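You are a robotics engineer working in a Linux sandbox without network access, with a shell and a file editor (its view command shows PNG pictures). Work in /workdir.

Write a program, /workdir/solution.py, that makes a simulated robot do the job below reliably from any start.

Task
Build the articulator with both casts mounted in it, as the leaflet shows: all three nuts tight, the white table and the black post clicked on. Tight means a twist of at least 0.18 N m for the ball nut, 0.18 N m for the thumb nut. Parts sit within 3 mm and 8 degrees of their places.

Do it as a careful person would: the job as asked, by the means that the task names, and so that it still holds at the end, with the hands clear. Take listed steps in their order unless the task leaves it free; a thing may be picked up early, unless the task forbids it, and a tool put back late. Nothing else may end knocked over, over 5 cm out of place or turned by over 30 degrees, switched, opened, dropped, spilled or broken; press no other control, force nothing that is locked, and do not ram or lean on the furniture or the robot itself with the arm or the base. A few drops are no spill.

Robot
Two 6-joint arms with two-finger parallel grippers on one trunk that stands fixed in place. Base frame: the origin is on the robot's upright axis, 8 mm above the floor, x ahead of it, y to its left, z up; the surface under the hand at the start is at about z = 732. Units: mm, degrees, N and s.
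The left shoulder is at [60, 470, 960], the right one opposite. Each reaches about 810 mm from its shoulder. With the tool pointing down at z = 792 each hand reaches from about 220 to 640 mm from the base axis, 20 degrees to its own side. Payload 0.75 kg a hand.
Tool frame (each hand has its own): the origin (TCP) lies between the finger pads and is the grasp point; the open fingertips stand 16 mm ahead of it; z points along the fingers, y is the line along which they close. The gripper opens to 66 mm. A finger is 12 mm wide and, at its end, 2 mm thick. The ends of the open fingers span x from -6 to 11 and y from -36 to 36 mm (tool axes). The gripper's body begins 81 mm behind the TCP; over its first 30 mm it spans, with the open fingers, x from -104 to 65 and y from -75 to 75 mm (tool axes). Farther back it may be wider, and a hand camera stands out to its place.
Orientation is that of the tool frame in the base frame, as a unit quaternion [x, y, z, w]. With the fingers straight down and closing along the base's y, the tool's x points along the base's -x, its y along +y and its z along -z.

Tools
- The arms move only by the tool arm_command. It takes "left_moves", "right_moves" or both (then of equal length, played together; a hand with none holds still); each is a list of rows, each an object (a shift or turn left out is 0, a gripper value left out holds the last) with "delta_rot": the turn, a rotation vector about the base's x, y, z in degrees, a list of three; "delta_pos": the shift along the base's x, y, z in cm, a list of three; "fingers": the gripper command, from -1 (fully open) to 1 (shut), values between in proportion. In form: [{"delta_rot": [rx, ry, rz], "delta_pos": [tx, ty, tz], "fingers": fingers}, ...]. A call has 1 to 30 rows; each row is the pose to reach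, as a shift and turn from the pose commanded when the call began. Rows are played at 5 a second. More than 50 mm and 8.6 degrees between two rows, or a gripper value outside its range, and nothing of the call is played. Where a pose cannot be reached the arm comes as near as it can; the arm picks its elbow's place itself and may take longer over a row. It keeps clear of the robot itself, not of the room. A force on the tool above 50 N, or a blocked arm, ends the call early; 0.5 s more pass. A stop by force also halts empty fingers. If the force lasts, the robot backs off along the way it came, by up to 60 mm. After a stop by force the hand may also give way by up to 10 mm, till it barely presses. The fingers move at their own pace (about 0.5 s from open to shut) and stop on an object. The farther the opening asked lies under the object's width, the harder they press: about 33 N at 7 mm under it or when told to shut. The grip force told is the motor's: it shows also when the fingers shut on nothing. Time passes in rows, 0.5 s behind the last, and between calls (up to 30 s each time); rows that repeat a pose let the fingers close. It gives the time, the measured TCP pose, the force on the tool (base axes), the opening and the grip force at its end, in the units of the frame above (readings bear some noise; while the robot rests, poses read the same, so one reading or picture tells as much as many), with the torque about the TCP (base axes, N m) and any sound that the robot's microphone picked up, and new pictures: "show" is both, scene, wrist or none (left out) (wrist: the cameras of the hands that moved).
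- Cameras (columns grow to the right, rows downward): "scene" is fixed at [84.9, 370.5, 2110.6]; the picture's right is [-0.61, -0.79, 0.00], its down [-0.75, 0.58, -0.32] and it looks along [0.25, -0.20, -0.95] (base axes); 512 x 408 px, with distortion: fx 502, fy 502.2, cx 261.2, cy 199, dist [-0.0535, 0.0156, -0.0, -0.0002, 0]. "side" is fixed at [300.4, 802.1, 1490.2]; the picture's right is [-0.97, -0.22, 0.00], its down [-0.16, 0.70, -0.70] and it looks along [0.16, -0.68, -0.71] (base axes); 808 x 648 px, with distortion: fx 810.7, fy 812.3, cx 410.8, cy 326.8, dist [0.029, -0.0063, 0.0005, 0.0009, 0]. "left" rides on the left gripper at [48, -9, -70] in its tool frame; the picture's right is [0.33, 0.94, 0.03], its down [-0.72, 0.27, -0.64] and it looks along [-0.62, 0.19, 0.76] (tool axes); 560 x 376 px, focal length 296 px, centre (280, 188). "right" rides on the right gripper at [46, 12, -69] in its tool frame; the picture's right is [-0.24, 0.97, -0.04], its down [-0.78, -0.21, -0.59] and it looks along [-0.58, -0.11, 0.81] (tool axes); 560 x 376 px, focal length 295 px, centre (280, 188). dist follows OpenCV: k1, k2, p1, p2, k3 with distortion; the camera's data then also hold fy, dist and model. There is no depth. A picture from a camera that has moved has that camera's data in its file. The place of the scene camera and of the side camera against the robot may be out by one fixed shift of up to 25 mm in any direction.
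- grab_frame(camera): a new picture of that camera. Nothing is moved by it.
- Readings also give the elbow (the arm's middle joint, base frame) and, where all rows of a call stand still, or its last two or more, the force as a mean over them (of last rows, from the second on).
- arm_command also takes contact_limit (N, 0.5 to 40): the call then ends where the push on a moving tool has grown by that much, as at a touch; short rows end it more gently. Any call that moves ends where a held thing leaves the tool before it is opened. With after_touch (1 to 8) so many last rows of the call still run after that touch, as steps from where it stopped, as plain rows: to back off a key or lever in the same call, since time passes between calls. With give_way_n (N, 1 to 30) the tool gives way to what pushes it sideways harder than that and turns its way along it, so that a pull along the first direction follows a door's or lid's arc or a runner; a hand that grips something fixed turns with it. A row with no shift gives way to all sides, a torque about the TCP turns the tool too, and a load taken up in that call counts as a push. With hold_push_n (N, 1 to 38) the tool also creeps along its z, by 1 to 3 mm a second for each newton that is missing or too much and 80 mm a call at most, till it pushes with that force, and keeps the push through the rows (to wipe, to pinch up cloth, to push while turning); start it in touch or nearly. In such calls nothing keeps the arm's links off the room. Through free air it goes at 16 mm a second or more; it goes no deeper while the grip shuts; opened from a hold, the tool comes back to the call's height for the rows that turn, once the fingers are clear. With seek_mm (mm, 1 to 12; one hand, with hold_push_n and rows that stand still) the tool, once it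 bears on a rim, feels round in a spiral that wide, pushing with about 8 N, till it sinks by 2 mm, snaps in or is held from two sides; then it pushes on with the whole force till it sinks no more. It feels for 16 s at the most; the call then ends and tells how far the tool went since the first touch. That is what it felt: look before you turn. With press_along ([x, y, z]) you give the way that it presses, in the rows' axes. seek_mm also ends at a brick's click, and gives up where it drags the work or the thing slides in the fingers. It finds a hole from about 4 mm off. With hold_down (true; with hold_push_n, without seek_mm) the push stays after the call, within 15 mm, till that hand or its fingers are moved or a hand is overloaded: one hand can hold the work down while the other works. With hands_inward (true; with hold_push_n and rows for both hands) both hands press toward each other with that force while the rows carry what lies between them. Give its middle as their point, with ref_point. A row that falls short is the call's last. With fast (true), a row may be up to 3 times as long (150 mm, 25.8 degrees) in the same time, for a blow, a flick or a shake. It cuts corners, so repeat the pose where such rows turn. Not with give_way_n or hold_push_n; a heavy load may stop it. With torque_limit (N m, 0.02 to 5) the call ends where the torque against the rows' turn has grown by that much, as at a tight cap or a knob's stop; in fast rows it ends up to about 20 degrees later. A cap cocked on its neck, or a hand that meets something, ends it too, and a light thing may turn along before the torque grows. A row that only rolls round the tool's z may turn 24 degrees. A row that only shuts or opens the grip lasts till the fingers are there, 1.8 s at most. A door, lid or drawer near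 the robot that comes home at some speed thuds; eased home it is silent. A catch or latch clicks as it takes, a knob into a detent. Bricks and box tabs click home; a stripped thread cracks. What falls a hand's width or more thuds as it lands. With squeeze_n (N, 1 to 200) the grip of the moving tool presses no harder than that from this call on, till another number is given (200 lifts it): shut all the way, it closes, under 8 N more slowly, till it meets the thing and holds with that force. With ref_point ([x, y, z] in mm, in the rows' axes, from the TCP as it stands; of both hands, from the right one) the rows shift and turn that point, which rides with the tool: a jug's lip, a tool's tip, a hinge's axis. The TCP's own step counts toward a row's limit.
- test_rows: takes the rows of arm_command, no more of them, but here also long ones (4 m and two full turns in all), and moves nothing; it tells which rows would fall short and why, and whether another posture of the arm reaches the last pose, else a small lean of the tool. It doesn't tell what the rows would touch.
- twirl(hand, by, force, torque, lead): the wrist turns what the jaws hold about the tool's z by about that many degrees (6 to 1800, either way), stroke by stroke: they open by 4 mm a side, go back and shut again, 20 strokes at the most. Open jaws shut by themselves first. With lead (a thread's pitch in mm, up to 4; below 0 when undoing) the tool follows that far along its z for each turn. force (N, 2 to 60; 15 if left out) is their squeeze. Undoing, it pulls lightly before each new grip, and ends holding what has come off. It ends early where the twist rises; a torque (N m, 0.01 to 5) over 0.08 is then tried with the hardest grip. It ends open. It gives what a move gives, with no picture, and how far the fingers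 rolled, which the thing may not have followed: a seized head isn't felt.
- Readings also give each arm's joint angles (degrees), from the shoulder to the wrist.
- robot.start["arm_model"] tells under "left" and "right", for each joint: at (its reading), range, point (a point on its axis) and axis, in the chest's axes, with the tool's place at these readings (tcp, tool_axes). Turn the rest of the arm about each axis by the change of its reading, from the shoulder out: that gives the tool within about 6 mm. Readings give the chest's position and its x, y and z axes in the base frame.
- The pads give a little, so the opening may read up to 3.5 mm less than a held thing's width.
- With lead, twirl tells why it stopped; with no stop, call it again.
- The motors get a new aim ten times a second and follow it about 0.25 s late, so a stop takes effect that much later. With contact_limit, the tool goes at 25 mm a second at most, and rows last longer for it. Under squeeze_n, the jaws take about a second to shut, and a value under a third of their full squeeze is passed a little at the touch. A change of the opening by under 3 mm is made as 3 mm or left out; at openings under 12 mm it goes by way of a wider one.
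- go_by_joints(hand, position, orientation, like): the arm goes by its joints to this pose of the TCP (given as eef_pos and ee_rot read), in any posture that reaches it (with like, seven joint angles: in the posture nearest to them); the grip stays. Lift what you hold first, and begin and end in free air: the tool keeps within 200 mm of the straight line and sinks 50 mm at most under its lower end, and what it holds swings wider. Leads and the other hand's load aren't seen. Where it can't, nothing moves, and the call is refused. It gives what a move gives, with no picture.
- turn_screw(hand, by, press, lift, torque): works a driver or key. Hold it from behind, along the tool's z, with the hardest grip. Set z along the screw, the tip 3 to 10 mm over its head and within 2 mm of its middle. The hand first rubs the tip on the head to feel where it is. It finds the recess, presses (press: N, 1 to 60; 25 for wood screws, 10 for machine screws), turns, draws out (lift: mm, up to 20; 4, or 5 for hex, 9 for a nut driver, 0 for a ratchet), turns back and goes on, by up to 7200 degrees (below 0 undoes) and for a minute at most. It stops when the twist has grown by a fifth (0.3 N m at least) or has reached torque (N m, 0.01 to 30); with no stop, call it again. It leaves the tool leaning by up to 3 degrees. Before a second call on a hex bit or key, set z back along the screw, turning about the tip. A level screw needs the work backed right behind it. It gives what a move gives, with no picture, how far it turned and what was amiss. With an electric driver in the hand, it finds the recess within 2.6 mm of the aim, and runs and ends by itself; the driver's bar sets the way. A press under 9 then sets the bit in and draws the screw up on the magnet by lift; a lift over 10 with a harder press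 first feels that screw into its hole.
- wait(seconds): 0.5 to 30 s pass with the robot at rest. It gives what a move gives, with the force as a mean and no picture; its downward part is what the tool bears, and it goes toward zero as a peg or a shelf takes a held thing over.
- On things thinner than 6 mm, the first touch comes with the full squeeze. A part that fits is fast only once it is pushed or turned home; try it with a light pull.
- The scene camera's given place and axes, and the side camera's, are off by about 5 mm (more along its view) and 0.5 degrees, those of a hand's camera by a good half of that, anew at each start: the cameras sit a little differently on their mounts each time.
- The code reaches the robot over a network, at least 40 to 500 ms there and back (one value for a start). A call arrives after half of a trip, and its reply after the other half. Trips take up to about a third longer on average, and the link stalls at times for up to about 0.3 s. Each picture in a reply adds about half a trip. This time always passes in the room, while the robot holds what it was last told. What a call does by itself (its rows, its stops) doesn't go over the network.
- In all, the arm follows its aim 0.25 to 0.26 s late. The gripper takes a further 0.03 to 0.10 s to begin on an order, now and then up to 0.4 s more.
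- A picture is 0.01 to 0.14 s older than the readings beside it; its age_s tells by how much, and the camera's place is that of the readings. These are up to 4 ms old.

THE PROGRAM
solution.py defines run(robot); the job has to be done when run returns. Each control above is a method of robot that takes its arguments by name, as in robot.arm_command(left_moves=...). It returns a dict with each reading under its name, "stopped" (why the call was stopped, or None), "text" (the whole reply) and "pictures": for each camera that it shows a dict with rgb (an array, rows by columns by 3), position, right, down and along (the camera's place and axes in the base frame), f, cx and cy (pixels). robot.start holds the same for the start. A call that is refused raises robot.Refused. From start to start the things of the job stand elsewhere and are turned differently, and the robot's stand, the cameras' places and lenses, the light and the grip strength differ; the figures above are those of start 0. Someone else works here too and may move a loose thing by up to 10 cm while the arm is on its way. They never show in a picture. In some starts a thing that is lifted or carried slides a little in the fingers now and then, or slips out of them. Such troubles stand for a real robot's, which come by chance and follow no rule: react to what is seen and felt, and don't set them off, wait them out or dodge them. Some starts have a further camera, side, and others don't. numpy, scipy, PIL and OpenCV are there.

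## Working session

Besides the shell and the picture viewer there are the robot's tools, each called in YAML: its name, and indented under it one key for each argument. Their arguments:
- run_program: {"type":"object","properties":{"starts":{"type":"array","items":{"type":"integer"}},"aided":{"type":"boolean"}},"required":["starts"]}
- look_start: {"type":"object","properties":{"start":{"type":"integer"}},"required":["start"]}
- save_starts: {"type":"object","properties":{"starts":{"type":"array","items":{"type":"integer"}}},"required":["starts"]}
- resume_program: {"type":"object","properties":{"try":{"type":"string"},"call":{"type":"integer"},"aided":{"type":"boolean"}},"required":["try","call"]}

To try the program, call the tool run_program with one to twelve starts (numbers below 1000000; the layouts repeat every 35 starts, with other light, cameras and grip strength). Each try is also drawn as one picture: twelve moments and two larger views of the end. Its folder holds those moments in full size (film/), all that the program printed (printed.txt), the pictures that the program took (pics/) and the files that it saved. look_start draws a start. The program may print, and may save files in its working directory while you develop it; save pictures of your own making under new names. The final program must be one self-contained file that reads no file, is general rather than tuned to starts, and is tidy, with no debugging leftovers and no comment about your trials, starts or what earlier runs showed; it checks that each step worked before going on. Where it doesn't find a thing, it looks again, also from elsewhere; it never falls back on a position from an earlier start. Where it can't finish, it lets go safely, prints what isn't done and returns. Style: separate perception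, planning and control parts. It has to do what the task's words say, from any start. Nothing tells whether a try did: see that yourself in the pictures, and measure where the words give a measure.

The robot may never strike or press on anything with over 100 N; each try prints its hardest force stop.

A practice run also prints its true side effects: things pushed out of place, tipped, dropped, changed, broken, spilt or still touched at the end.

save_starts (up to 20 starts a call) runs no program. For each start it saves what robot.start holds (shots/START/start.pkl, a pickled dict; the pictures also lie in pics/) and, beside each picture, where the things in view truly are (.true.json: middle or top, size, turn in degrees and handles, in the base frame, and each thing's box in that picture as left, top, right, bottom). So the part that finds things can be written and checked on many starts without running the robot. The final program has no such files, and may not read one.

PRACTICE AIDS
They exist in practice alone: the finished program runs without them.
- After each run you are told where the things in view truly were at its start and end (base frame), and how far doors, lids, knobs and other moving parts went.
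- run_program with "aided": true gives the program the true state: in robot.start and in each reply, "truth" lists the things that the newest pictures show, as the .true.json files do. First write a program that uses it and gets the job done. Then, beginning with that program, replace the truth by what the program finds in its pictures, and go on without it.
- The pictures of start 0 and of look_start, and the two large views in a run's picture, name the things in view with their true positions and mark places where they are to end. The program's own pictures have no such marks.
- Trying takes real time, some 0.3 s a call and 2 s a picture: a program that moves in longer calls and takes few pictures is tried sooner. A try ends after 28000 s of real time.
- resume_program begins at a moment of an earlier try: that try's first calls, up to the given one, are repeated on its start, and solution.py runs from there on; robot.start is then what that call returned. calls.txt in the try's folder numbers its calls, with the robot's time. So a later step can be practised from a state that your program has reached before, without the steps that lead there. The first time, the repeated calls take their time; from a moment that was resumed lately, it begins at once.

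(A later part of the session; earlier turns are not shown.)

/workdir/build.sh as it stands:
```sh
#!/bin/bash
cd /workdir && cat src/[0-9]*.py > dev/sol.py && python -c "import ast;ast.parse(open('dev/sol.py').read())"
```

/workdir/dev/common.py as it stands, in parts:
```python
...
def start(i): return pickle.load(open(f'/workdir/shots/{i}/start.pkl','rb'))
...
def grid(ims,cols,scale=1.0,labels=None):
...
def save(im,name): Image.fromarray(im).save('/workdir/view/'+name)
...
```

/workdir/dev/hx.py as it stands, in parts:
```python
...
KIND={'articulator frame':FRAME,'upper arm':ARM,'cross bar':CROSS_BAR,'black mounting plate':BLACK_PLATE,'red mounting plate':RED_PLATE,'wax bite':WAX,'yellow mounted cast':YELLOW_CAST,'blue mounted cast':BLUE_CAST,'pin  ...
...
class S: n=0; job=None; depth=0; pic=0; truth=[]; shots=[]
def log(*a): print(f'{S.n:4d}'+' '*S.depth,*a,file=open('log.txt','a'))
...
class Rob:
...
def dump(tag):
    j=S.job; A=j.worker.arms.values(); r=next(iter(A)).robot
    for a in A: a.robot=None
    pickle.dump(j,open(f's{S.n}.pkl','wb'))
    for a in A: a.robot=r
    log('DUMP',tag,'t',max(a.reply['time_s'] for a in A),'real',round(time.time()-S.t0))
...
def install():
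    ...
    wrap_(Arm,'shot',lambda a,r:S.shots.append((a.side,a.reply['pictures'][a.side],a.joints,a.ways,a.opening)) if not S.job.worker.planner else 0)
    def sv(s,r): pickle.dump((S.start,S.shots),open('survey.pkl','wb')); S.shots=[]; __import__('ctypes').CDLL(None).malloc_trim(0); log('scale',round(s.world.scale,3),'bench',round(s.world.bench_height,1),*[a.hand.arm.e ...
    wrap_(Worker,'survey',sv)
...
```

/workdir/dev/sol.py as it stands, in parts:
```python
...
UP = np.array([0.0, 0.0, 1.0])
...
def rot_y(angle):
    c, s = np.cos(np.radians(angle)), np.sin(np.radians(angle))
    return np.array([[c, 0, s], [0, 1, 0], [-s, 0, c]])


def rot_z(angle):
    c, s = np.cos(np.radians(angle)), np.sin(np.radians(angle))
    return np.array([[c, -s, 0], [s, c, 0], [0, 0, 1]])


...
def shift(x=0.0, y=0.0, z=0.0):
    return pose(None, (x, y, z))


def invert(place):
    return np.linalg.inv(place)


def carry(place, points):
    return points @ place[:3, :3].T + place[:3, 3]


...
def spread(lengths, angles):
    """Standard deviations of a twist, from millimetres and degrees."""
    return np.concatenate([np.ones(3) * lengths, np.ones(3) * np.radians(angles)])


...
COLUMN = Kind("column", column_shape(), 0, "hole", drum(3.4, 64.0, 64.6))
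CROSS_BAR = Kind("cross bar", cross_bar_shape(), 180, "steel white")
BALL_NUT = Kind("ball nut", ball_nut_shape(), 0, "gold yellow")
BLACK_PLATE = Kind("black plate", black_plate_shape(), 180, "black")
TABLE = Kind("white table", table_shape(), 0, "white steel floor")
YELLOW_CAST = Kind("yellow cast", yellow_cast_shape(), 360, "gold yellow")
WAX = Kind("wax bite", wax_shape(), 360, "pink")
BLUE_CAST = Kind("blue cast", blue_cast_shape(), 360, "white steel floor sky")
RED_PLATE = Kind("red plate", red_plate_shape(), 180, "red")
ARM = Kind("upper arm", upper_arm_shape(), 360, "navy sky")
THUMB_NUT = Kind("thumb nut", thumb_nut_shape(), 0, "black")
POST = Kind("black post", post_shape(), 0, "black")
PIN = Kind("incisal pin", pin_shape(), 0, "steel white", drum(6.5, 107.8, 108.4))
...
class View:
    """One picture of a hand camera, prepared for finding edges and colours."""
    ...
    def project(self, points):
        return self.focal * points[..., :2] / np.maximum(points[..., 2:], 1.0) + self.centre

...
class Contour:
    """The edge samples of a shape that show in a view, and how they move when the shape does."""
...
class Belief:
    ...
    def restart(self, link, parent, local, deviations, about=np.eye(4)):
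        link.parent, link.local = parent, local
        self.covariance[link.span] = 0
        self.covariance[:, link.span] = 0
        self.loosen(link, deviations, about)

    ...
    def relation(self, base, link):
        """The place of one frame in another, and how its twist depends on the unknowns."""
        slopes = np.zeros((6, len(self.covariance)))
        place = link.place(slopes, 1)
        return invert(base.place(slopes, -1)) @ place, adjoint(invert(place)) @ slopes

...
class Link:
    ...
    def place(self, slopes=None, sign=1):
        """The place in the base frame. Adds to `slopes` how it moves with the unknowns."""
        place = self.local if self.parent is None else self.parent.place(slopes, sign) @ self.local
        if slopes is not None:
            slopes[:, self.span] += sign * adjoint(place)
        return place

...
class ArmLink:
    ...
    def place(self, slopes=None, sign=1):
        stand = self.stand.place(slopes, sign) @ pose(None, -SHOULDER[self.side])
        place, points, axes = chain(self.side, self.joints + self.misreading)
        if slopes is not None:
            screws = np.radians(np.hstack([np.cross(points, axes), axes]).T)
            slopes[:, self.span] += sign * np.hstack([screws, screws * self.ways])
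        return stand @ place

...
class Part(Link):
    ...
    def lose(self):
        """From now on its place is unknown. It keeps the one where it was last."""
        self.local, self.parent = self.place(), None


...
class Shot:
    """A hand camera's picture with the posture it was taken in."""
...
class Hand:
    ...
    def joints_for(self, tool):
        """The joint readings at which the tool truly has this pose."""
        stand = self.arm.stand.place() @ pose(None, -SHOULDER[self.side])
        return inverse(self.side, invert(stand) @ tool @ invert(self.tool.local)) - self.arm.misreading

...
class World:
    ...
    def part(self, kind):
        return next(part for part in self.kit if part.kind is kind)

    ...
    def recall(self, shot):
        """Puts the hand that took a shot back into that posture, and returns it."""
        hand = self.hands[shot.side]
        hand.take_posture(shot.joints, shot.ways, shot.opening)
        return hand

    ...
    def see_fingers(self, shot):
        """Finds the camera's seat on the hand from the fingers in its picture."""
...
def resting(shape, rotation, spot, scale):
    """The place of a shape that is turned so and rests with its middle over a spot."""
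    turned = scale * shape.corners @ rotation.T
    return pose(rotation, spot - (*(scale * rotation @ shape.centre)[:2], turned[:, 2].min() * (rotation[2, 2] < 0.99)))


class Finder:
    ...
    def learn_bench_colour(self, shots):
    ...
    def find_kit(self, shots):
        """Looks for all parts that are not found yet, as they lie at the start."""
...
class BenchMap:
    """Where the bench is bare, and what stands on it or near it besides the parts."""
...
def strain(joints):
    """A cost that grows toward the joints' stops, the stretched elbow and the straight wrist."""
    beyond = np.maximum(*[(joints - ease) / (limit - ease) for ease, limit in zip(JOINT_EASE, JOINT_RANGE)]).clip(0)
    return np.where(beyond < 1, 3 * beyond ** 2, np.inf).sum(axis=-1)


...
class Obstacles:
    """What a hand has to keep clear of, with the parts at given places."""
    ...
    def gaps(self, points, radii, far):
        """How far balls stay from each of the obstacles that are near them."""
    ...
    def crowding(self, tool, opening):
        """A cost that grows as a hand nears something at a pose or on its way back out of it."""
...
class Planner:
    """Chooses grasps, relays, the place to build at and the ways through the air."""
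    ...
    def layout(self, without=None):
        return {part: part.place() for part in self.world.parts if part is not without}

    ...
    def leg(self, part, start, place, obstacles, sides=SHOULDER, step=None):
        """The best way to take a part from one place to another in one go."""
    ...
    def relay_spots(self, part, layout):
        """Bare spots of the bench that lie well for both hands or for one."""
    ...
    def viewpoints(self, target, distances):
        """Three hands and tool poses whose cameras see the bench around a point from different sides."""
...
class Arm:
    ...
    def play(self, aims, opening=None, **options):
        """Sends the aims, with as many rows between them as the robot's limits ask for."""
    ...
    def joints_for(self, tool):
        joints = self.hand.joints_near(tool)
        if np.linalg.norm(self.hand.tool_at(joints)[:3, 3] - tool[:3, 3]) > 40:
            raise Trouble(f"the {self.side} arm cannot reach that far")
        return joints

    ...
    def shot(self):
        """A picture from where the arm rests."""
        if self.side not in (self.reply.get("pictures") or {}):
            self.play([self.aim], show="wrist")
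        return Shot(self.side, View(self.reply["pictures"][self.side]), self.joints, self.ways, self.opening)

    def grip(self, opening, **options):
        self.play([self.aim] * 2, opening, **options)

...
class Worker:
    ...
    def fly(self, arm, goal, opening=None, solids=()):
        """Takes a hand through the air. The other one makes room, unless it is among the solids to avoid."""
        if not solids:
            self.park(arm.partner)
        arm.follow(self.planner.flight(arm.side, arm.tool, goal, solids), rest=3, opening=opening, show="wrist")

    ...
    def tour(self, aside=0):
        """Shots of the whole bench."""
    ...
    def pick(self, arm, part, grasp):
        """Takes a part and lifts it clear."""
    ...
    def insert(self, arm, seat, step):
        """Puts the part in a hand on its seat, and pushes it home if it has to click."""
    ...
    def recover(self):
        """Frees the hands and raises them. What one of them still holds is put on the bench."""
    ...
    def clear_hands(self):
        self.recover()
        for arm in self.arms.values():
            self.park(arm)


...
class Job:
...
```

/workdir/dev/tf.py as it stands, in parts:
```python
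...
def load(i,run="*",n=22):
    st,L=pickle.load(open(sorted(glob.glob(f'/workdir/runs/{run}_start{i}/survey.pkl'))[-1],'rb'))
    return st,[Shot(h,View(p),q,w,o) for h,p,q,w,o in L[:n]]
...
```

```bash
cd /workdir && cat > dev/drops.py <<'E'
"""collects shots of dropped parts"""
from hx import *
def raw(s): return (s.side,s.view.raw,s.joints,s.ways,s.opening)
def main(robot):
    S.t0=time.time(); install(); R=Rob(robot); S.start=robot.start
    j=S.job=Job(R); w=j.worker; W=j.world; rng=np.random.default_rng(int(abs(sum(robot.start['left_eef_pos']))*10))
    shots=[a.shot() for a in w.arms.values()]+w.tour()
    for s in shots: W.see_fingers(s)
    w.finder.learn_bench_colour(shots); w.finder.find_kit(shots); P=w.planner=Planner(W,BenchMap(w.finder,shots))
    pickle.dump((S.start,S.shots),open('survey.pkl','wb')); S.shots=[]; del shots
    parts=[W.part(k) for k in (THUMB_NUT,BALL_NUT,TABLE,BLACK_PLATE,RED_PLATE,YELLOW_CAST,BLUE_CAST,WAX,COLUMN,CROSS_BAR,ARM,POST,PIN)]
    for i in rng.permutation(len(parts)):
        p=parts[i]
        if not p.known: continue
        try:
            lay=P.layout(p); leg=P.leg(p,p.place(),shift(z=100)@p.place(),Obstacles(P.bench,lay))
            if leg.cost>12: continue
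            a=w.arms[leg.side]; w.pick(a,p,leg.grasp)
            spots=P.relay_spots(p,lay)+[np.array([rng.uniform(380,560),rng.uniform(-250,250),W.bench_height]) for _ in range(2)]
            for _ in range(300):
                sp=spots[rng.integers(len(spots))]; rot=rot_z(rng.uniform(0,360))@rot_y(rng.uniform(15,85))@rot_z(rng.uniform(0,360))@p.place()[:3,:3]
                pl=resting(p.shape,rot,sp+UP*rng.uniform(50,110),W.scale); t=pl@invert(p.local)
                if strain(a.hand.joints_for(t))<3 and Obstacles(P.bench,lay).crowding(t,66)<.1 and Obstacles(P.bench,lay).gaps(carry(pl,p.shape.corners),np.ones(len(p.shape.corners)),20).min()>8: break
            else: t=shift(z=40)@a.tool
            w.fly(a,t); a.burden=0; a.pace=1; a.grip(66,squeeze_n=200); p.lose(); a.play([a.aim]*10)
            spot=p.place()[:3,3]*(1,1,0)+W.bench_height*UP; far=[]; T={}
            def true():
                for t in S.truth:
                    if KIND.get(t['name']) is p.kind and not any(q.kind is p.kind and np.linalg.norm(carry(q.place(),q.shape.centre)-t['centre'])<10 for q in W.parts): T.update(t)
            for side,tool in P.viewpoints(spot,(290,350,420)):
                w.fly(w.arms[side],tool,66); far.append(raw(w.arms[side].shot())); true()
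            if not T:
                a.play([a.aim],show='both'); true()
            near=[]
            if T and T['centre'][2]>700:
                for side,tool in P.viewpoints(np.array(T['centre'])+rng.normal(size=3)*5,(190,230,280)):
                    w.fly(w.arms[side],tool,66); near.append(raw(w.arms[side].shot())); true()
            log('DROP',p.kind.name,spot,T); print(p.kind.name,np.round(np.subtract(T.get('centre',spot),spot)),T.get('tilt'))
            pickle.dump((P,W.kit.index(p),spot,far,near,T),open(f'd{S.n:04d}.pkl','wb'))
            if near: W.belief.restart(p,W.bench,invert(W.bench.place())@shift(*T['centre'])@shift(*-p.shape.centre),spread(5,20))
        except Trouble as e:
            log('T',e)
            try: w.recover()
            except Trouble: pass
    w.clear_hands(); pickle.dump([raw(s) for s in w.tour()],open('tour.pkl','wb'))
E
cat > solution.py <<'E'
import sys; sys.path.insert(0,'/workdir/dev')
import drops
def run(robot):
    drops.main(robot)
E
rm -rf runs/02[0-5]*/o0*.jpg; ./build.sh; python -c "
import sys; sys.path.insert(0,'dev'); import drops"
```

```text
(no output)
```

run_program:
  starts: [2,3,5,7,9,12,19,20]
  aided: true

```text
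start 2: the program ran to its end; ended at 989 s after 275 calls; force stops 0; side effects: arti table on the floor; picture: runs/036_start2/film.png
truly, at the start (base frame, mm): articulator frame middle [410.0, -40.0, 790.0], turned 92.0 degrees; column middle [423.0, 247.0, 774.0], turned -168.0 degrees; column middle [566.0, -61.0, 774.0], turned 10.0 degrees; cross bar middle [563.0, 117.0, 763.0], turned -115.0 degrees; black mounting plate middle [277.0, -87.0, 750.0], turned 176.0 degrees; yellow mounted cast middle [220.0, -338.0, 760.0], turned -12.0 degrees; wax bite middle [326.0, -268.0, 762.0], turned 71.0 degrees; blue mounted cast middle [468.0, -233.0, 763.0], turned 73.0 degrees; red mounting plate middle [372.0, -417.0, 756.0], turned 10.0 degrees; upper arm middle [465.0, 163.0, 768.0], turned -115.0 degrees; incisal pin middle [332.0, 69.0, 804.0], turned -95.0 degrees; ball nut middle [327.0, 333.0, 755.0], turned 138.0 degrees; ball nut middle [305.0, -33.0, 755.0], turned -7.0 degrees; pin table middle [547.0, 312.0, 749.0], turned -58.0 degrees; thumb nut middle [406.0, 40.0, 750.0], turned -13.0 degrees; prop post middle [567.0, -110.0, 749.0], turned 146.0 degrees
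truly, at the end (base frame, mm): articulator frame middle [410.0, -40.0, 790.0], turned 92.0 degrees; column middle [423.0, 247.0, 774.0], turned -168.0 degrees; column middle [273.0, -80.0, 751.0], turned -117.0 degrees; cross bar middle [575.0, 112.0, 763.0], turned -116.0 degrees; black mounting plate middle [264.0, -141.0, 750.0], turned 165.0 degrees; yellow mounted cast middle [706.0, -478.0, 765.0], turned 15.0 degrees; wax bite middle [495.0, -474.0, 747.0], turned 127.0 degrees; blue mounted cast middle [485.0, -242.0, 763.0], turned -93.0 degrees; red mounting plate middle [441.0, 65.0, 756.0], turned 129.0 degrees; upper arm middle [479.0, 273.0, 756.0], turned 4.0 degrees; incisal pin middle [285.0, -5.0, 748.0], turned -52.0 degrees; ball nut middle [225.0, 47.0, 755.0], turned 81.0 degrees; ball nut middle [306.0, -29.0, 755.0], turned -2.0 degrees; pin table middle [381.0, 2676.0, 9.0], turned 94.0 degrees; thumb nut middle [210.0, -17.0, 750.0], turned 67.0 degrees; prop post middle [331.0, -25.0, 749.0], turned -165.0 degrees
column [ 48. -24.  10.] 90
upper arm [ 35. -72.  14.] 3
incisal pin [69. 87.  6.] 87
thumb nut [-22.  42.   9.] 180
blue cast [-1. 29. 22.] 0
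ball nut [-9. -3. 14.] 0
yellow cast [168. -28.  24.] 93
black post [ 7. 38.  8.] 90
white table [ 133. 2601. -732.] 180
wax bite [-27. -82.   6.] 180
red plate [ 8. 12. 15.] 0

start 3: the program ran to its end; ended at 896 s after 243 calls; force stops 0; side effects: none; picture: runs/036_start3/film.png
truly, at the start (base frame, mm): articulator frame middle [450.0, -4.0, 797.0], turned -114.0 degrees; column middle [324.0, 23.0, 780.0], turned -101.0 degrees; column middle [357.0, 70.0, 780.0], turned 108.0 degrees; cross bar middle [537.0, 147.0, 766.0], turned 64.0 degrees; black mounting plate middle [307.0, -175.0, 754.0], turned -152.0 degrees; yellow mounted cast middle [268.0, -315.0, 765.0], turned 121.0 degrees; wax bite middle [359.0, -285.0, 767.0], turned -130.0 degrees; blue mounted cast middle [449.0, -346.0, 768.0], turned 20.0 degrees; red mounting plate middle [255.0, -35.0, 760.0], turned 131.0 degrees; upper arm middle [453.0, 188.0, 772.0], turned -115.0 degrees; incisal pin middle [287.0, 125.0, 812.0], turned -100.0 degrees; ball nut middle [326.0, 329.0, 759.0], turned -129.0 degrees; ball nut middle [631.0, 241.0, 759.0], turned 111.0 degrees; pin table middle [426.0, 316.0, 753.0], turned 6.0 degrees; thumb nut middle [356.0, -116.0, 753.0], turned 79.0 degrees; prop post middle [564.0, 129.0, 753.0], turned 159.0 degrees
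truly, at the end (base frame, mm): 
column [  5. 132.  11.] 90
incisal pin [-4. 51.  7.] 87
black post [33. 17.  8.] 90
upper arm [-4. -1. 11.] 0
cross bar [0. 0. 0.] None
wax bite [0. 0. 0.] None
white table [0. 0. 0.] None
red plate [0. 0. 0.] None
blue cast [0. 0. 0.] None
ball nut [0. 0. 0.] None
yellow cast [0. 0. 0.] None

start 5: the program ran to its end; ended at 1137 s after 304 calls; force stops 0; side effects: arti pin on the floor; picture: runs/036_start5/film.png
truly, at the start (base frame, mm): articulator frame middle [387.0, -84.0, 791.0], turned -113.0 degrees; column middle [271.0, -19.0, 774.0], turned -32.0 degrees; column middle [230.0, -20.0, 774.0], turned 80.0 degrees; cross bar middle [596.0, 152.0, 762.0], turned 75.0 degrees; black mounting plate middle [224.0, -135.0, 748.0], turned 3.0 degrees; yellow mounted cast middle [230.0, -213.0, 759.0], turned 122.0 degrees; wax bite middle [350.0, -238.0, 760.0], turned -63.0 degrees; blue mounted cast middle [265.0, -442.0, 762.0], turned 23.0 degrees; red mounting plate middle [350.0, -466.0, 755.0], turned -82.0 degrees; upper arm middle [481.0, 153.0, 768.0], turned 142.0 degrees; incisal pin middle [354.0, 118.0, 806.0], turned -105.0 degrees; ball nut middle [317.0, 139.0, 764.0], turned -172.0 degrees; ball nut middle [259.0, 53.0, 754.0], turned -25.0 degrees; pin table middle [498.0, 24.0, 747.0], turned -75.0 degrees; thumb nut middle [516.0, -73.0, 748.0], turned -135.0 degrees; prop post middle [385.0, 353.0, 747.0], turned 171.0 degrees
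truly, at the end (base frame, mm): articulator frame middle [387.0, -84.0, 791.0], turned -113.0 degrees; column middle [271.0, -19.0, 774.0], turned -32.0 degrees; column middle [289.0, 97.0, 750.0], turned -125.0 degrees; cross bar middle [547.0, 117.0, 762.0], turned 64.0 degrees; black mounting plate middle [495.0, -328.0, 748.0], turned -83.0 degrees; yellow mounted cast middle [204.0, 19.0, 764.0], turned -171.0 degrees; wax bite middle [509.0, -424.0, 745.0], turned 12.0 degrees; blue mounted cast middle [478.0, -230.0, 762.0], turned -55.0 degrees; red mounting plate middle [293.0, 15.0, 755.0], turned 138.0 degrees; upper arm middle [509.0, 337.0, 751.0], turned 111.0 degrees; incisal pin middle [7.0, 271.0, 6.0], turned -88.0 degrees; ball nut middle [357.0, 19.0, 750.0], turned 172.0 degrees; ball nut middle [253.0, 57.0, 754.0], turned -23.0 degrees; pin table middle [307.0, -62.0, 755.0], turned -17.0 degrees; thumb nut middle [476.0, 143.0, 760.0], turned 151.0 degrees; prop post middle [389.0, -33.0, 748.0], turned -167.0 degrees
upper arm [-11.  11.  11.] 0
wax bite [-16.  -4.   6.] 0
column [-16.  30.  10.] 90
black post [  5. -60.   8.] 90
white table [-28. -80.  15.] 131
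cross bar [-4. -2. 23.] 0
incisal pin [-240.  233. -733.] 87
yellow cast [-10.  79.  25.] 93
black plate [-9. -1.  9.] 0
red plate [-33. -12.  16.] 0
thumb nut [ 29. -20.  21.] 90
ball nut [-104.   71.   15.] 0
blue cast [-1. -5. 23.] 0

start 7: the program ran to its end; ended at 1070 s after 271 calls; force stops 0; side effects: none; picture: runs/036_start7/film.png
truly, at the start (base frame, mm): articulator frame middle [450.0, -65.0, 787.0], turned -86.0 degrees; column middle [391.0, 284.0, 770.0], turned -171.0 degrees; column middle [321.0, -56.0, 770.0], turned 6.0 degrees; cross bar middle [574.0, 167.0, 757.0], turned 76.0 degrees; black mounting plate middle [543.0, -252.0, 744.0], turned 167.0 degrees; yellow mounted cast middle [414.0, -354.0, 755.0], turned 93.0 degrees; wax bite middle [422.0, -192.0, 757.0], turned -72.0 degrees; blue mounted cast middle [578.0, -351.0, 758.0], turned 56.0 degrees; red mounting plate middle [335.0, -268.0, 750.0], turned 90.0 degrees; upper arm middle [448.0, 138.0, 763.0], turned 86.0 degrees; incisal pin middle [363.0, 87.0, 802.0], turned 133.0 degrees; ball nut middle [308.0, 331.0, 749.0], turned 103.0 degrees; ball nut middle [257.0, 318.0, 749.0], turned 115.0 degrees; pin table middle [310.0, -4.0, 743.0], turned 65.0 degrees; thumb nut middle [594.0, 274.0, 743.0], turned 99.0 degrees; prop post middle [455.0, 281.0, 743.0], turned 160.0 degrees
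truly, at the end (base frame, mm): articulator frame middle [450.0, -65.0, 787.0], turned -86.0 degrees; column middle [471.0, 294.0, 745.0], turned 69.0 degrees; column middle [321.0, -56.0, 770.0], turned 6.0 degrees; cross bar middle [606.0, 377.0, 741.0], turned 90.0 degrees; black mounting plate middle [385.0, -142.0, 744.0], turned 153.0 degrees; yellow mounted cast middle [66.0, 171.0, 65.0], turned -69.0 degrees; wax bite middle [367.0, -186.0, 748.0], turned 23.0 degrees; blue mounted cast middle [639.0, -310.0, 758.0], turned 56.0 degrees; red mounting plate middle [477.0, -257.0, 750.0], turned -145.0 degrees; upper arm middle [457.0, 385.0, 746.0], turned 156.0 degrees; incisal pin middle [361.0, 86.0, 802.0], turned 133.0 degrees; ball nut middle [359.0, 275.0, 746.0], turned 76.0 degrees; ball nut middle [257.0, 318.0, 749.0], turned 115.0 degrees; pin table middle [482.0, 272.0, 751.0], turned -16.0 degrees; thumb nut middle [514.0, 278.0, 748.0], turned -88.0 degrees; prop post middle [549.0, 325.0, 743.0], turned -70.0 degrees
black post [53. 34.  7.] 90
upper arm [10. -3. 10.] 0
black plate [54. -3.  8.] 0
column [-17.  17.   9.] 90
wax bite [-29. -46.  12.] 164
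thumb nut [39. 31. 13.] 90
ball nut [-74.  73.  10.] 120
cross bar [  5. -19.   5.] 180
white table [14. 32. 15.] 134
red plate [-13.  20.  14.] 0
yellow cast [-208.  160. -670.] 0

start 9: the program ran to its end; ended at 1102 s after 278 calls; force stops 0; side effects: arti ball on the floor; picture: runs/036_start9/film.png
truly, at the start (base frame, mm): articulator frame middle [385.0, -198.0, 790.0], turned 172.0 degrees; column middle [365.0, -49.0, 773.0], turned 133.0 degrees; column middle [431.0, -68.0, 773.0], turned 81.0 degrees; cross bar middle [563.0, 51.0, 761.0], turned 65.0 degrees; black mounting plate middle [257.0, -178.0, 748.0], turned 69.0 degrees; yellow mounted cast middle [323.0, -356.0, 758.0], turned -63.0 degrees; wax bite middle [430.0, -370.0, 759.0], turned -25.0 degrees; blue mounted cast middle [267.0, -490.0, 761.0], turned -177.0 degrees; red mounting plate middle [205.0, -379.0, 754.0], turned 91.0 degrees; upper arm middle [480.0, 82.0, 767.0], turned 142.0 degrees; incisal pin middle [344.0, 24.0, 805.0], turned -92.0 degrees; ball nut middle [320.0, 241.0, 753.0], turned 26.0 degrees; ball nut middle [510.0, -66.0, 753.0], turned 123.0 degrees; pin table middle [506.0, 239.0, 747.0], turned -80.0 degrees; thumb nut middle [268.0, -105.0, 747.0], turned 16.0 degrees; prop post middle [507.0, -167.0, 746.0], turned -118.0 degrees
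truly, at the end (base frame, mm): articulator frame middle [385.0, -198.0, 790.0], turned 172.0 degrees; column middle [365.0, -49.0, 773.0], turned 133.0 degrees; column middle [392.0, 203.0, 749.0], turned 162.0 degrees; cross bar middle [499.0, -534.0, 745.0], turned -7.0 degrees; black mounting plate middle [194.0, -250.0, 748.0], turned 68.0 degrees; yellow mounted cast middle [283.0, -192.0, 758.0], turned -100.0 degrees; wax bite middle [527.0, -419.0, 744.0], turned -127.0 degrees; blue mounted cast middle [251.0, -131.0, 761.0], turned -164.0 degrees; red mounting plate middle [599.0, -650.0, 754.0], turned 78.0 degrees; upper arm middle [518.0, 358.0, 750.0], turned 166.0 degrees; incisal pin middle [319.0, -215.0, 745.0], turned -43.0 degrees; ball nut middle [320.0, 241.0, 753.0], turned 26.0 degrees; ball nut middle [1411.0, 2519.0, 12.0], turned 54.0 degrees; pin table middle [385.0, 149.0, 747.0], turned -89.0 degrees; thumb nut middle [301.0, -85.0, 747.0], turned 50.0 degrees; prop post middle [426.0, -180.0, 747.0], turned -66.0 degrees
red plate [  67. -182.   16.] 0
incisal pin [-39.  27.   7.] 87
cross bar [-31. -43.   7.] 180
thumb nut [-58.  19.   9.] 180
wax bite [-0. 21.  6.] 0
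white table [-38. -93.   9.] 180
blue cast [ 27. -78.  23.] 0
upper arm [-1.  4. 12.] 0
black post [-56.   6.   9.] 90
ball nut [1173. 2518. -726.] 90
yellow cast [-43. -35.  20.] 180
column [-56. -29.  11.] 90

start 12: the program ran to its end; ended at 1112 s after 289 calls; force stops 0; side effects: arti prop on the floor; picture: runs/036_start12/film.png
truly, at the start (base frame, mm): articulator frame middle [302.0, -95.0, 794.0], turned -42.0 degrees; column middle [648.0, 145.0, 777.0], turned -110.0 degrees; column middle [545.0, -5.0, 777.0], turned 119.0 degrees; cross bar middle [591.0, 118.0, 766.0], turned -95.0 degrees; black mounting plate middle [430.0, -279.0, 752.0], turned -100.0 degrees; yellow mounted cast middle [355.0, -404.0, 763.0], turned 141.0 degrees; wax bite middle [330.0, -307.0, 764.0], turned -97.0 degrees; blue mounted cast middle [251.0, -222.0, 766.0], turned -14.0 degrees; red mounting plate middle [402.0, -476.0, 759.0], turned -8.0 degrees; upper arm middle [481.0, 146.0, 771.0], turned -98.0 degrees; incisal pin middle [327.0, 99.0, 808.0], turned -85.0 degrees; ball nut middle [342.0, 352.0, 758.0], turned -92.0 degrees; ball nut middle [477.0, 349.0, 758.0], turned 121.0 degrees; pin table middle [540.0, -84.0, 751.0], turned 14.0 degrees; thumb nut middle [522.0, 268.0, 752.0], turned 10.0 degrees; prop post middle [309.0, 165.0, 761.0], turned 78.0 degrees
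truly, at the end (base frame, mm): articulator frame middle [302.0, -95.0, 794.0], turned -42.0 degrees; column middle [648.0, 145.0, 777.0], turned -110.0 degrees; column middle [316.0, 28.0, 754.0], turned -69.0 degrees; cross bar middle [611.0, 112.0, 749.0], turned -104.0 degrees; black mounting plate middle [402.0, 66.0, 752.0], turned 62.0 degrees; yellow mounted cast middle [583.0, -408.0, 768.0], turned -17.0 degrees; wax bite middle [549.0, -371.0, 769.0], turned -150.0 degrees; blue mounted cast middle [465.0, -66.0, 768.0], turned 109.0 degrees; red mounting plate middle [364.0, -194.0, 759.0], turned -69.0 degrees; upper arm middle [584.0, 218.0, 810.0], turned 166.0 degrees; incisal pin middle [292.0, 5.0, 750.0], turned -76.0 degrees; ball nut middle [342.0, 352.0, 758.0], turned -92.0 degrees; ball nut middle [443.0, 210.0, 758.0], turned -70.0 degrees; pin table middle [526.0, -89.0, 751.0], turned 121.0 degrees; thumb nut middle [522.0, 474.0, 752.0], turned -157.0 degrees; prop post middle [258.0, -252.0, 11.0], turned 41.0 degrees
blue cast [49. 91. 23.] 88
wax bite [15. 50. 24.] 90
upper arm [24. -6. 65.] 90
incisal pin [-76. -43.   5.] 87
red plate [-11.  -1.  14.] 0
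white table [-19. -41.   7.] 180
black post [ -13. -315. -734.] 90
column [16. -3.  9.] 90
thumb nut [-7. 35.  7.] 180
ball nut [ 42. -35.  13.] 0
yellow cast [51. 78. 23.] 91
black plate [-3. 33.  7.] 0

start 19: the program ran to its end; ended at 1002 s after 293 calls; force stops 0; side effects: arti cast low on the floor; arti cast low does not stay where it was left; picture: runs/036_start19/film.png
truly, at the start (base frame, mm): articulator frame middle [381.0, -117.0, 795.0], turned 160.0 degrees; column middle [527.0, 226.0, 779.0], turned -5.0 degrees; column middle [513.0, -107.0, 779.0], turned -125.0 degrees; cross bar middle [619.0, 66.0, 768.0], turned 86.0 degrees; black mounting plate middle [305.0, -265.0, 755.0], turned -16.0 degrees; yellow mounted cast middle [643.0, -418.0, 765.0], turned -77.0 degrees; wax bite middle [404.0, -316.0, 766.0], turned -95.0 degrees; blue mounted cast middle [535.0, -487.0, 768.0], turned -125.0 degrees; red mounting plate middle [540.0, -181.0, 761.0], turned 157.0 degrees; upper arm middle [514.0, 90.0, 773.0], turned -99.0 degrees; incisal pin middle [353.0, 57.0, 809.0], turned -93.0 degrees; ball nut middle [647.0, 192.0, 760.0], turned 53.0 degrees; ball nut middle [589.0, -71.0, 760.0], turned 5.0 degrees; pin table middle [422.0, 312.0, 754.0], turned -148.0 degrees; thumb nut middle [328.0, 118.0, 764.0], turned 123.0 degrees; prop post middle [372.0, -16.0, 754.0], turned 64.0 degrees
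truly, at the end (base frame, mm): 
blue cast [ 8. 15. 21.] 0
column [-64. -11.   9.] 90
yellow cast [-125.  114. -683.] 103
wax bite [-12.  58.   4.] 180
cross bar [0. 0. 0.] None
incisal pin [0. 0. 0.] None
black post [0. 0. 0.] None
red plate [0. 0. 0.] None
white table [0. 0. 0.] None
upper arm [0. 0. 0.] None
ball nut [0. 0. 0.] None
thumb nut [0. 0. 0.] None
black plate [0. 0. 0.] None

start 20: the program ran to its end; ended at 1084 s after 276 calls; force stops 0; side effects: arti plate low on the floor; arti plate high on the floor; picture: runs/036_start20/film.png
truly, at the start (base frame, mm): articulator frame middle [375.0, -5.0, 787.0], turned 97.0 degrees; column middle [466.0, 157.0, 769.0], turned 149.0 degrees; column middle [320.0, 302.0, 779.0], turned -61.0 degrees; cross bar middle [493.0, 278.0, 757.0], turned 84.0 degrees; black mounting plate middle [526.0, -187.0, 744.0], turned -129.0 degrees; yellow mounted cast middle [511.0, 40.0, 755.0], turned -109.0 degrees; wax bite middle [355.0, -352.0, 756.0], turned 108.0 degrees; blue mounted cast middle [513.0, -332.0, 758.0], turned -89.0 degrees; red mounting plate middle [687.0, -180.0, 750.0], turned 69.0 degrees; upper arm middle [395.0, 255.0, 763.0], turned 37.0 degrees; incisal pin middle [333.0, 183.0, 802.0], turned -83.0 degrees; ball nut middle [255.0, 321.0, 759.0], turned -19.0 degrees; ball nut middle [331.0, 415.0, 750.0], turned -97.0 degrees; pin table middle [526.0, 395.0, 743.0], turned -140.0 degrees; thumb nut middle [396.0, 377.0, 744.0], turned 116.0 degrees; prop post middle [318.0, 134.0, 743.0], turned -178.0 degrees
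truly, at the end (base frame, mm): articulator frame middle [375.0, -6.0, 787.0], turned 97.0 degrees; column middle [374.0, 63.0, 745.0], turned 12.0 degrees; column middle [319.0, 302.0, 779.0], turned -61.0 degrees; cross bar middle [493.0, 275.0, 757.0], turned 73.0 degrees; black mounting plate middle [188.0, -261.0, 4.0], turned 172.0 degrees; yellow mounted cast middle [292.0, 110.0, 755.0], turned -97.0 degrees; wax bite middle [407.0, -222.0, 741.0], turned -180.0 degrees; blue mounted cast middle [502.0, -332.0, 758.0], turned -119.0 degrees; red mounting plate middle [-40.0, -176.0, 58.0], turned 14.0 degrees; upper arm middle [550.0, 229.0, 748.0], turned -159.0 degrees; incisal pin middle [418.0, 123.0, 742.0], turned -139.0 degrees; ball nut middle [255.0, 322.0, 759.0], turned -19.0 degrees; ball nut middle [495.0, -24.0, 750.0], turned 150.0 degrees; pin table middle [436.0, 172.0, 743.0], turned -14.0 degrees; thumb nut middle [245.0, 145.0, 744.0], turned -27.0 degrees; prop post middle [397.0, -146.0, 743.0], turned -85.0 degrees
wax bite [ 2. -2.  4.] 0
ball nut [ 53. -60.  14.] 0
black post [ -2. -11.   6.] 90
thumb nut [-12.  87.   7.] 0
upper arm [ 5. -4. 35.] 8
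white table [78. 64.  7.] 0
incisal pin [14. 18.  6.] 87
column [ 18. -58.   9.] 90
red plate [-297. -120. -677.] 143
yellow cast [-14.  23.  20.] 180
black plate [ -88. -146. -731.] 0
```

```bash
cd /workdir && grep -n -A14 "pick.*blue" runs/036_start7/log.txt | cut -c1-170 | head -30; echo; grep -n -A12 "pick.*cross" runs/036_start3/log.txt | cut -c1-200 | head -20; ls runs/036_start3 | head -5; ls runs/036*/d*.pkl | wc -l; dmesg 2>/dev/null | tail -3; grep -h " T \|TROUBLE" runs/036*/log.txt | cut -c1-150
```

```text
94: 208 pick right blue cast lean 0 tilt 0 q [ 15.  49.  69.  -3.  62. -45.]
95- 210  look blue cast -0.33 bel (575.0 -346.8 758.0) y56 t0.0 | true-bel (64.0 36.8 -0.0) y56 t0
96- 210  search
97- 214   found 0.8223033475222067 bel (636.0 -305.8 757.9) y56 t0.0 | true-bel (3.0 -4.2 0.1) y56 t0
98- 214  TROUBLE the blue cast has been moved
99- 214 T the blue cast has been moved
100- 214 recover
101- 214 pick right red plate lean 0 tilt 0 q [ 38.  25. 122.  -3.  32.   4.]
102- 215  look red plate 0.60 bel (331.4 -265.1 750.1) y90 t0.0 | true-bel (3.6 -2.9 -0.1) y90 t0
103- 216  look red plate 0.57 bel (331.4 -265.1 750.1) y90 t0.0 | true-bel (3.6 -2.9 -0.1) y90 t0
104- 216  settle (1.1 -0.7 -0.2)
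105- 220  settle (-0.1 0.2 0.0)
106- 221  shut 53.6 F(2.8 2.6 0.3) T-0.02 w52.8 tip(330.9 -265.8 737.6)
107- 222  burden 1.2 
108- 222  look red plate 0.28 bel (329.5 -266.2 778.3) y88 t0.9 | true-bel (2.5 -2.8 0.7) y89 t1

45: 109 pick left cross bar lean -0 tilt -2 q [-34.  57.  51.  -1.  70. -98.]
46- 110  look cross bar 0.37 bel (536.7 144.9 766.3) y64 t1.7 | true-bel (-0.7 2.1 -0.3) y64 t0
47- 111  look cross bar 0.36 bel (536.7 144.9 766.4) y64 t1.7 | true-bel (-0.7 2.1 -0.4) y64 t0
48- 111  settle (0.1 -0.6 0.4)
49- 112  settle (-0.8 -0.0 0.3)
50- 113  shut 22.0 F(-1.9 2.1 4.8) T0.02 w21.3 tip(536.0 144.8 762.8)
51- 114  burden 0.8 
52- 114  look cross bar 0.14 bel (536.0 144.8 793.5) y65 t1.8 | true-bel (-1.0 2.2 0.5) y64 t1
53- 124 DROP cross bar [386.8 440.7 745.2] {}
54- 124 pick right wax bite lean 0 tilt -0 q [ 31.  22. 120.   1.  37. -18.]
55- 126  look wax bite 0.66 bel (358.2 -287.6 765.7) y-130 t0.2
56- 127  look wax bite 0.49 bel (358.2 -287.6 765.6) y-130 t0.2
57- 127  settle (1.8 0.2 0.5)
aims.txt
calls.txt
d0043.pkl
d0070.pkl
d0091.pkl
94
 164  TROUBLE the cross bar has been moved
 164 T the cross bar has been moved
  50  TROUBLE the black plate has been moved
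  50 T the black plate has been moved
  93  TROUBLE the fingers did not close on the cross bar
  93 T the fingers did not close on the cross bar
  71 T the right arm was stopped: stopped in row 4 (right hand): the held thing left the tool; the commanded pose is now the measured one
 213  TROUBLE the fingers did not close on the cross bar
 213 T the fingers did not close on the cross bar
  50  TROUBLE the thumb nut has been moved
  50 T the thumb nut has been moved
 188  TROUBLE the black plate has been moved
 188 T the black plate has been moved
  52  TROUBLE the incisal pin has been moved
  52 T the incisal pin has been moved
 214  TROUBLE the blue cast has been moved
 214 T the blue cast has been moved
  44  TROUBLE the black plate has been moved
  44 T the black plate has been moved
```

```bash
cd /workdir && for f in runs/036*/log.txt; do grep -B7 "TROUBLE the fingers did not" $f | cut -c1-150 | sed "s|^|$(basename $(dirname $f)) |"; done; grep -B3 "TROUBLE.*moved" runs/036*/log.txt | grep look | cut -c1-170
cat > dev/dv.py <<'E'
"""dv.py kind: crops of dropped parts"""
from tf import *
def samples(pat='036'):
    for fn in sorted(glob.glob(f'/workdir/runs/{pat}*/d0*.pkl')):
        P,i,spot,far,near,T=pickle.load(open(fn,'rb'))
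        yield fn.split('_start')[1][:-4],P,P.world.kit[i],spot,far,near,T
def mk(r): return Shot(r[0],View(r[1]),*r[2:])
def crop(W,r,c,rad,N=130,parts=()):
    s=mk(r); h=W.recall(s); p=carry(invert(h.camera.place()),np.array(c,float)); u=s.view.project(p); k=N/2/(rad*s.view.focal/p[2]+5); o=N/2-k*u
    im=cv2.warpAffine((255*(r[1]['rgb']/255.)**.8).astype(np.uint8),np.array([[k,0,o[0]],[0,k,o[1]]]),(N,N),flags=cv2.INTER_CUBIC)
    for q in parts:
        for v in (Contour(s.view,q.shape,W.belief.relation(h.camera,q)[0],W.scale).pixels*k+o).round().astype(int):
            if 0<=v.min() and v.max()<N: im[v[1],v[0]]=(255,0,255)
    return im
if __name__=='__main__':
    ims=[];lab=[]
    for n,P,p,spot,far,near,T in sorted(samples(),key=lambda s:s[2].kind.name):
        if near and any(a in p.kind.name for a in sys.argv[1:]) and T['tilt']>20:
            for r in near[:2]: ims.append(crop(P.world,r,T['centre'],p.shape.radius)); lab.append(f"{n} {T['tilt']}")
    save(grid(ims,10,1,lab),'a.png')
E
cd dev && export OPENBLAS_NUM_THREADS=1 && rm -f ../view/a.png && python dv.py column pin table nut cross cast wax arm
```

```text
036_start2   77 !!  heard: thud
036_start2   86 DROP incisal pin [216.1 -92.3 741.6] {'name': 'incisal pin', 'centre': [285.0, -5.0, 748.0], 'size': [13.0, 13.0, 105.0], 'yaw': -52.0, 'tilt': 8
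036_start2   86 pick left cross bar lean 8 tilt 12 q [-32.  57.  52. -10.  60.  90.]
036_start2   87  look cross bar 0.35 bel (565.4 117.3 761.7) y65 t2.2 | true-bel (-2.4 -0.3 1.3) y-115 t0
036_start2   88  look cross bar 0.38 bel (565.5 117.4 761.6) y65 t2.3 | true-bel (-2.5 -0.4 1.4) y-115 t0
036_start2   88  settle (1.6 -1.7 1.0)
036_start2   92  settle (0.6 0.1 0.3)
036_start2   93  TROUBLE the fingers did not close on the cross bar
036_start20  208  look cross bar 0.21 bel (497.3 278.7 756.5) y84 t0.1 | true-bel (-4.3 -0.7 0.5) y85 t0
036_start20  208  settle (-1.5 1.2 -1.2)
036_start20  209  ASTRAY left [-0.4  0.9  0.5  0.  -0.8 -0.3] [ 0.   0.1 -0.3  0.1  0.1  0. ] [-15.  37.  92. -12.  50. -94.]
036_start20  210  ASTRAY left [-0.2  0.9  0.6  0.  -0.1  0. ] [0. 0. 0. 0. 0. 0.] [-16.  37.  92. -12.  50. -95.]
036_start20  211  ASTRAY left [-0.2  1.   0.3  0.1  0.4  0. ] [0. 0. 0. 0. 0. 0.] [-16.  37.  92. -12.  49. -95.]
036_start20  212  ASTRAY left [-0.1  1.   0.3  0.   0.4  0.2] [0. 0. 0. 0. 0. 0.] [-16.  37.  92. -12.  49. -95.]
036_start20  212  settle (7.1 -1.0 9.7)
036_start20  213  TROUBLE the fingers did not close on the cross bar
runs/036_start12/log.txt- 160  look cross bar -0.16 bel (600.1 123.8 765.6) y85 t1.8 | true-bel (9.9 -11.8 -16.6) y-105 t0
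runs/036_start2/log.txt-  46  look black plate -0.16 bel (279.9 -87.4 749.2) y-4 t0.0 | true-bel (-15.9 -53.6 0.8) y165 t0
runs/036_start3/log.txt-  46  look thumb nut -0.34 bel (355.7 -118.6 751.8) y-0 t0.0 | true-bel (28.3 -69.4 1.2) y79 t0
runs/036_start3/log.txt- 184  look black plate -0.18 bel (307.3 -177.3 753.4) y28 t0.0
runs/036_start7/log.txt-  47  look incisal pin -0.21 bel (319.0 235.9 800.3) y179 t0.0 | true-bel (44.0 -148.9 1.7) y133 t1
runs/036_start7/log.txt- 210  look blue cast -0.33 bel (575.0 -346.8 758.0) y56 t0.0 | true-bel (64.0 36.8 -0.0) y56 t0
runs/036_start9/log.txt-  40  look black plate -0.31 bel (266.3 -180.2 746.0) y70 t0.0 | true-bel (-72.3 -69.8 2.0) y68 t0
```

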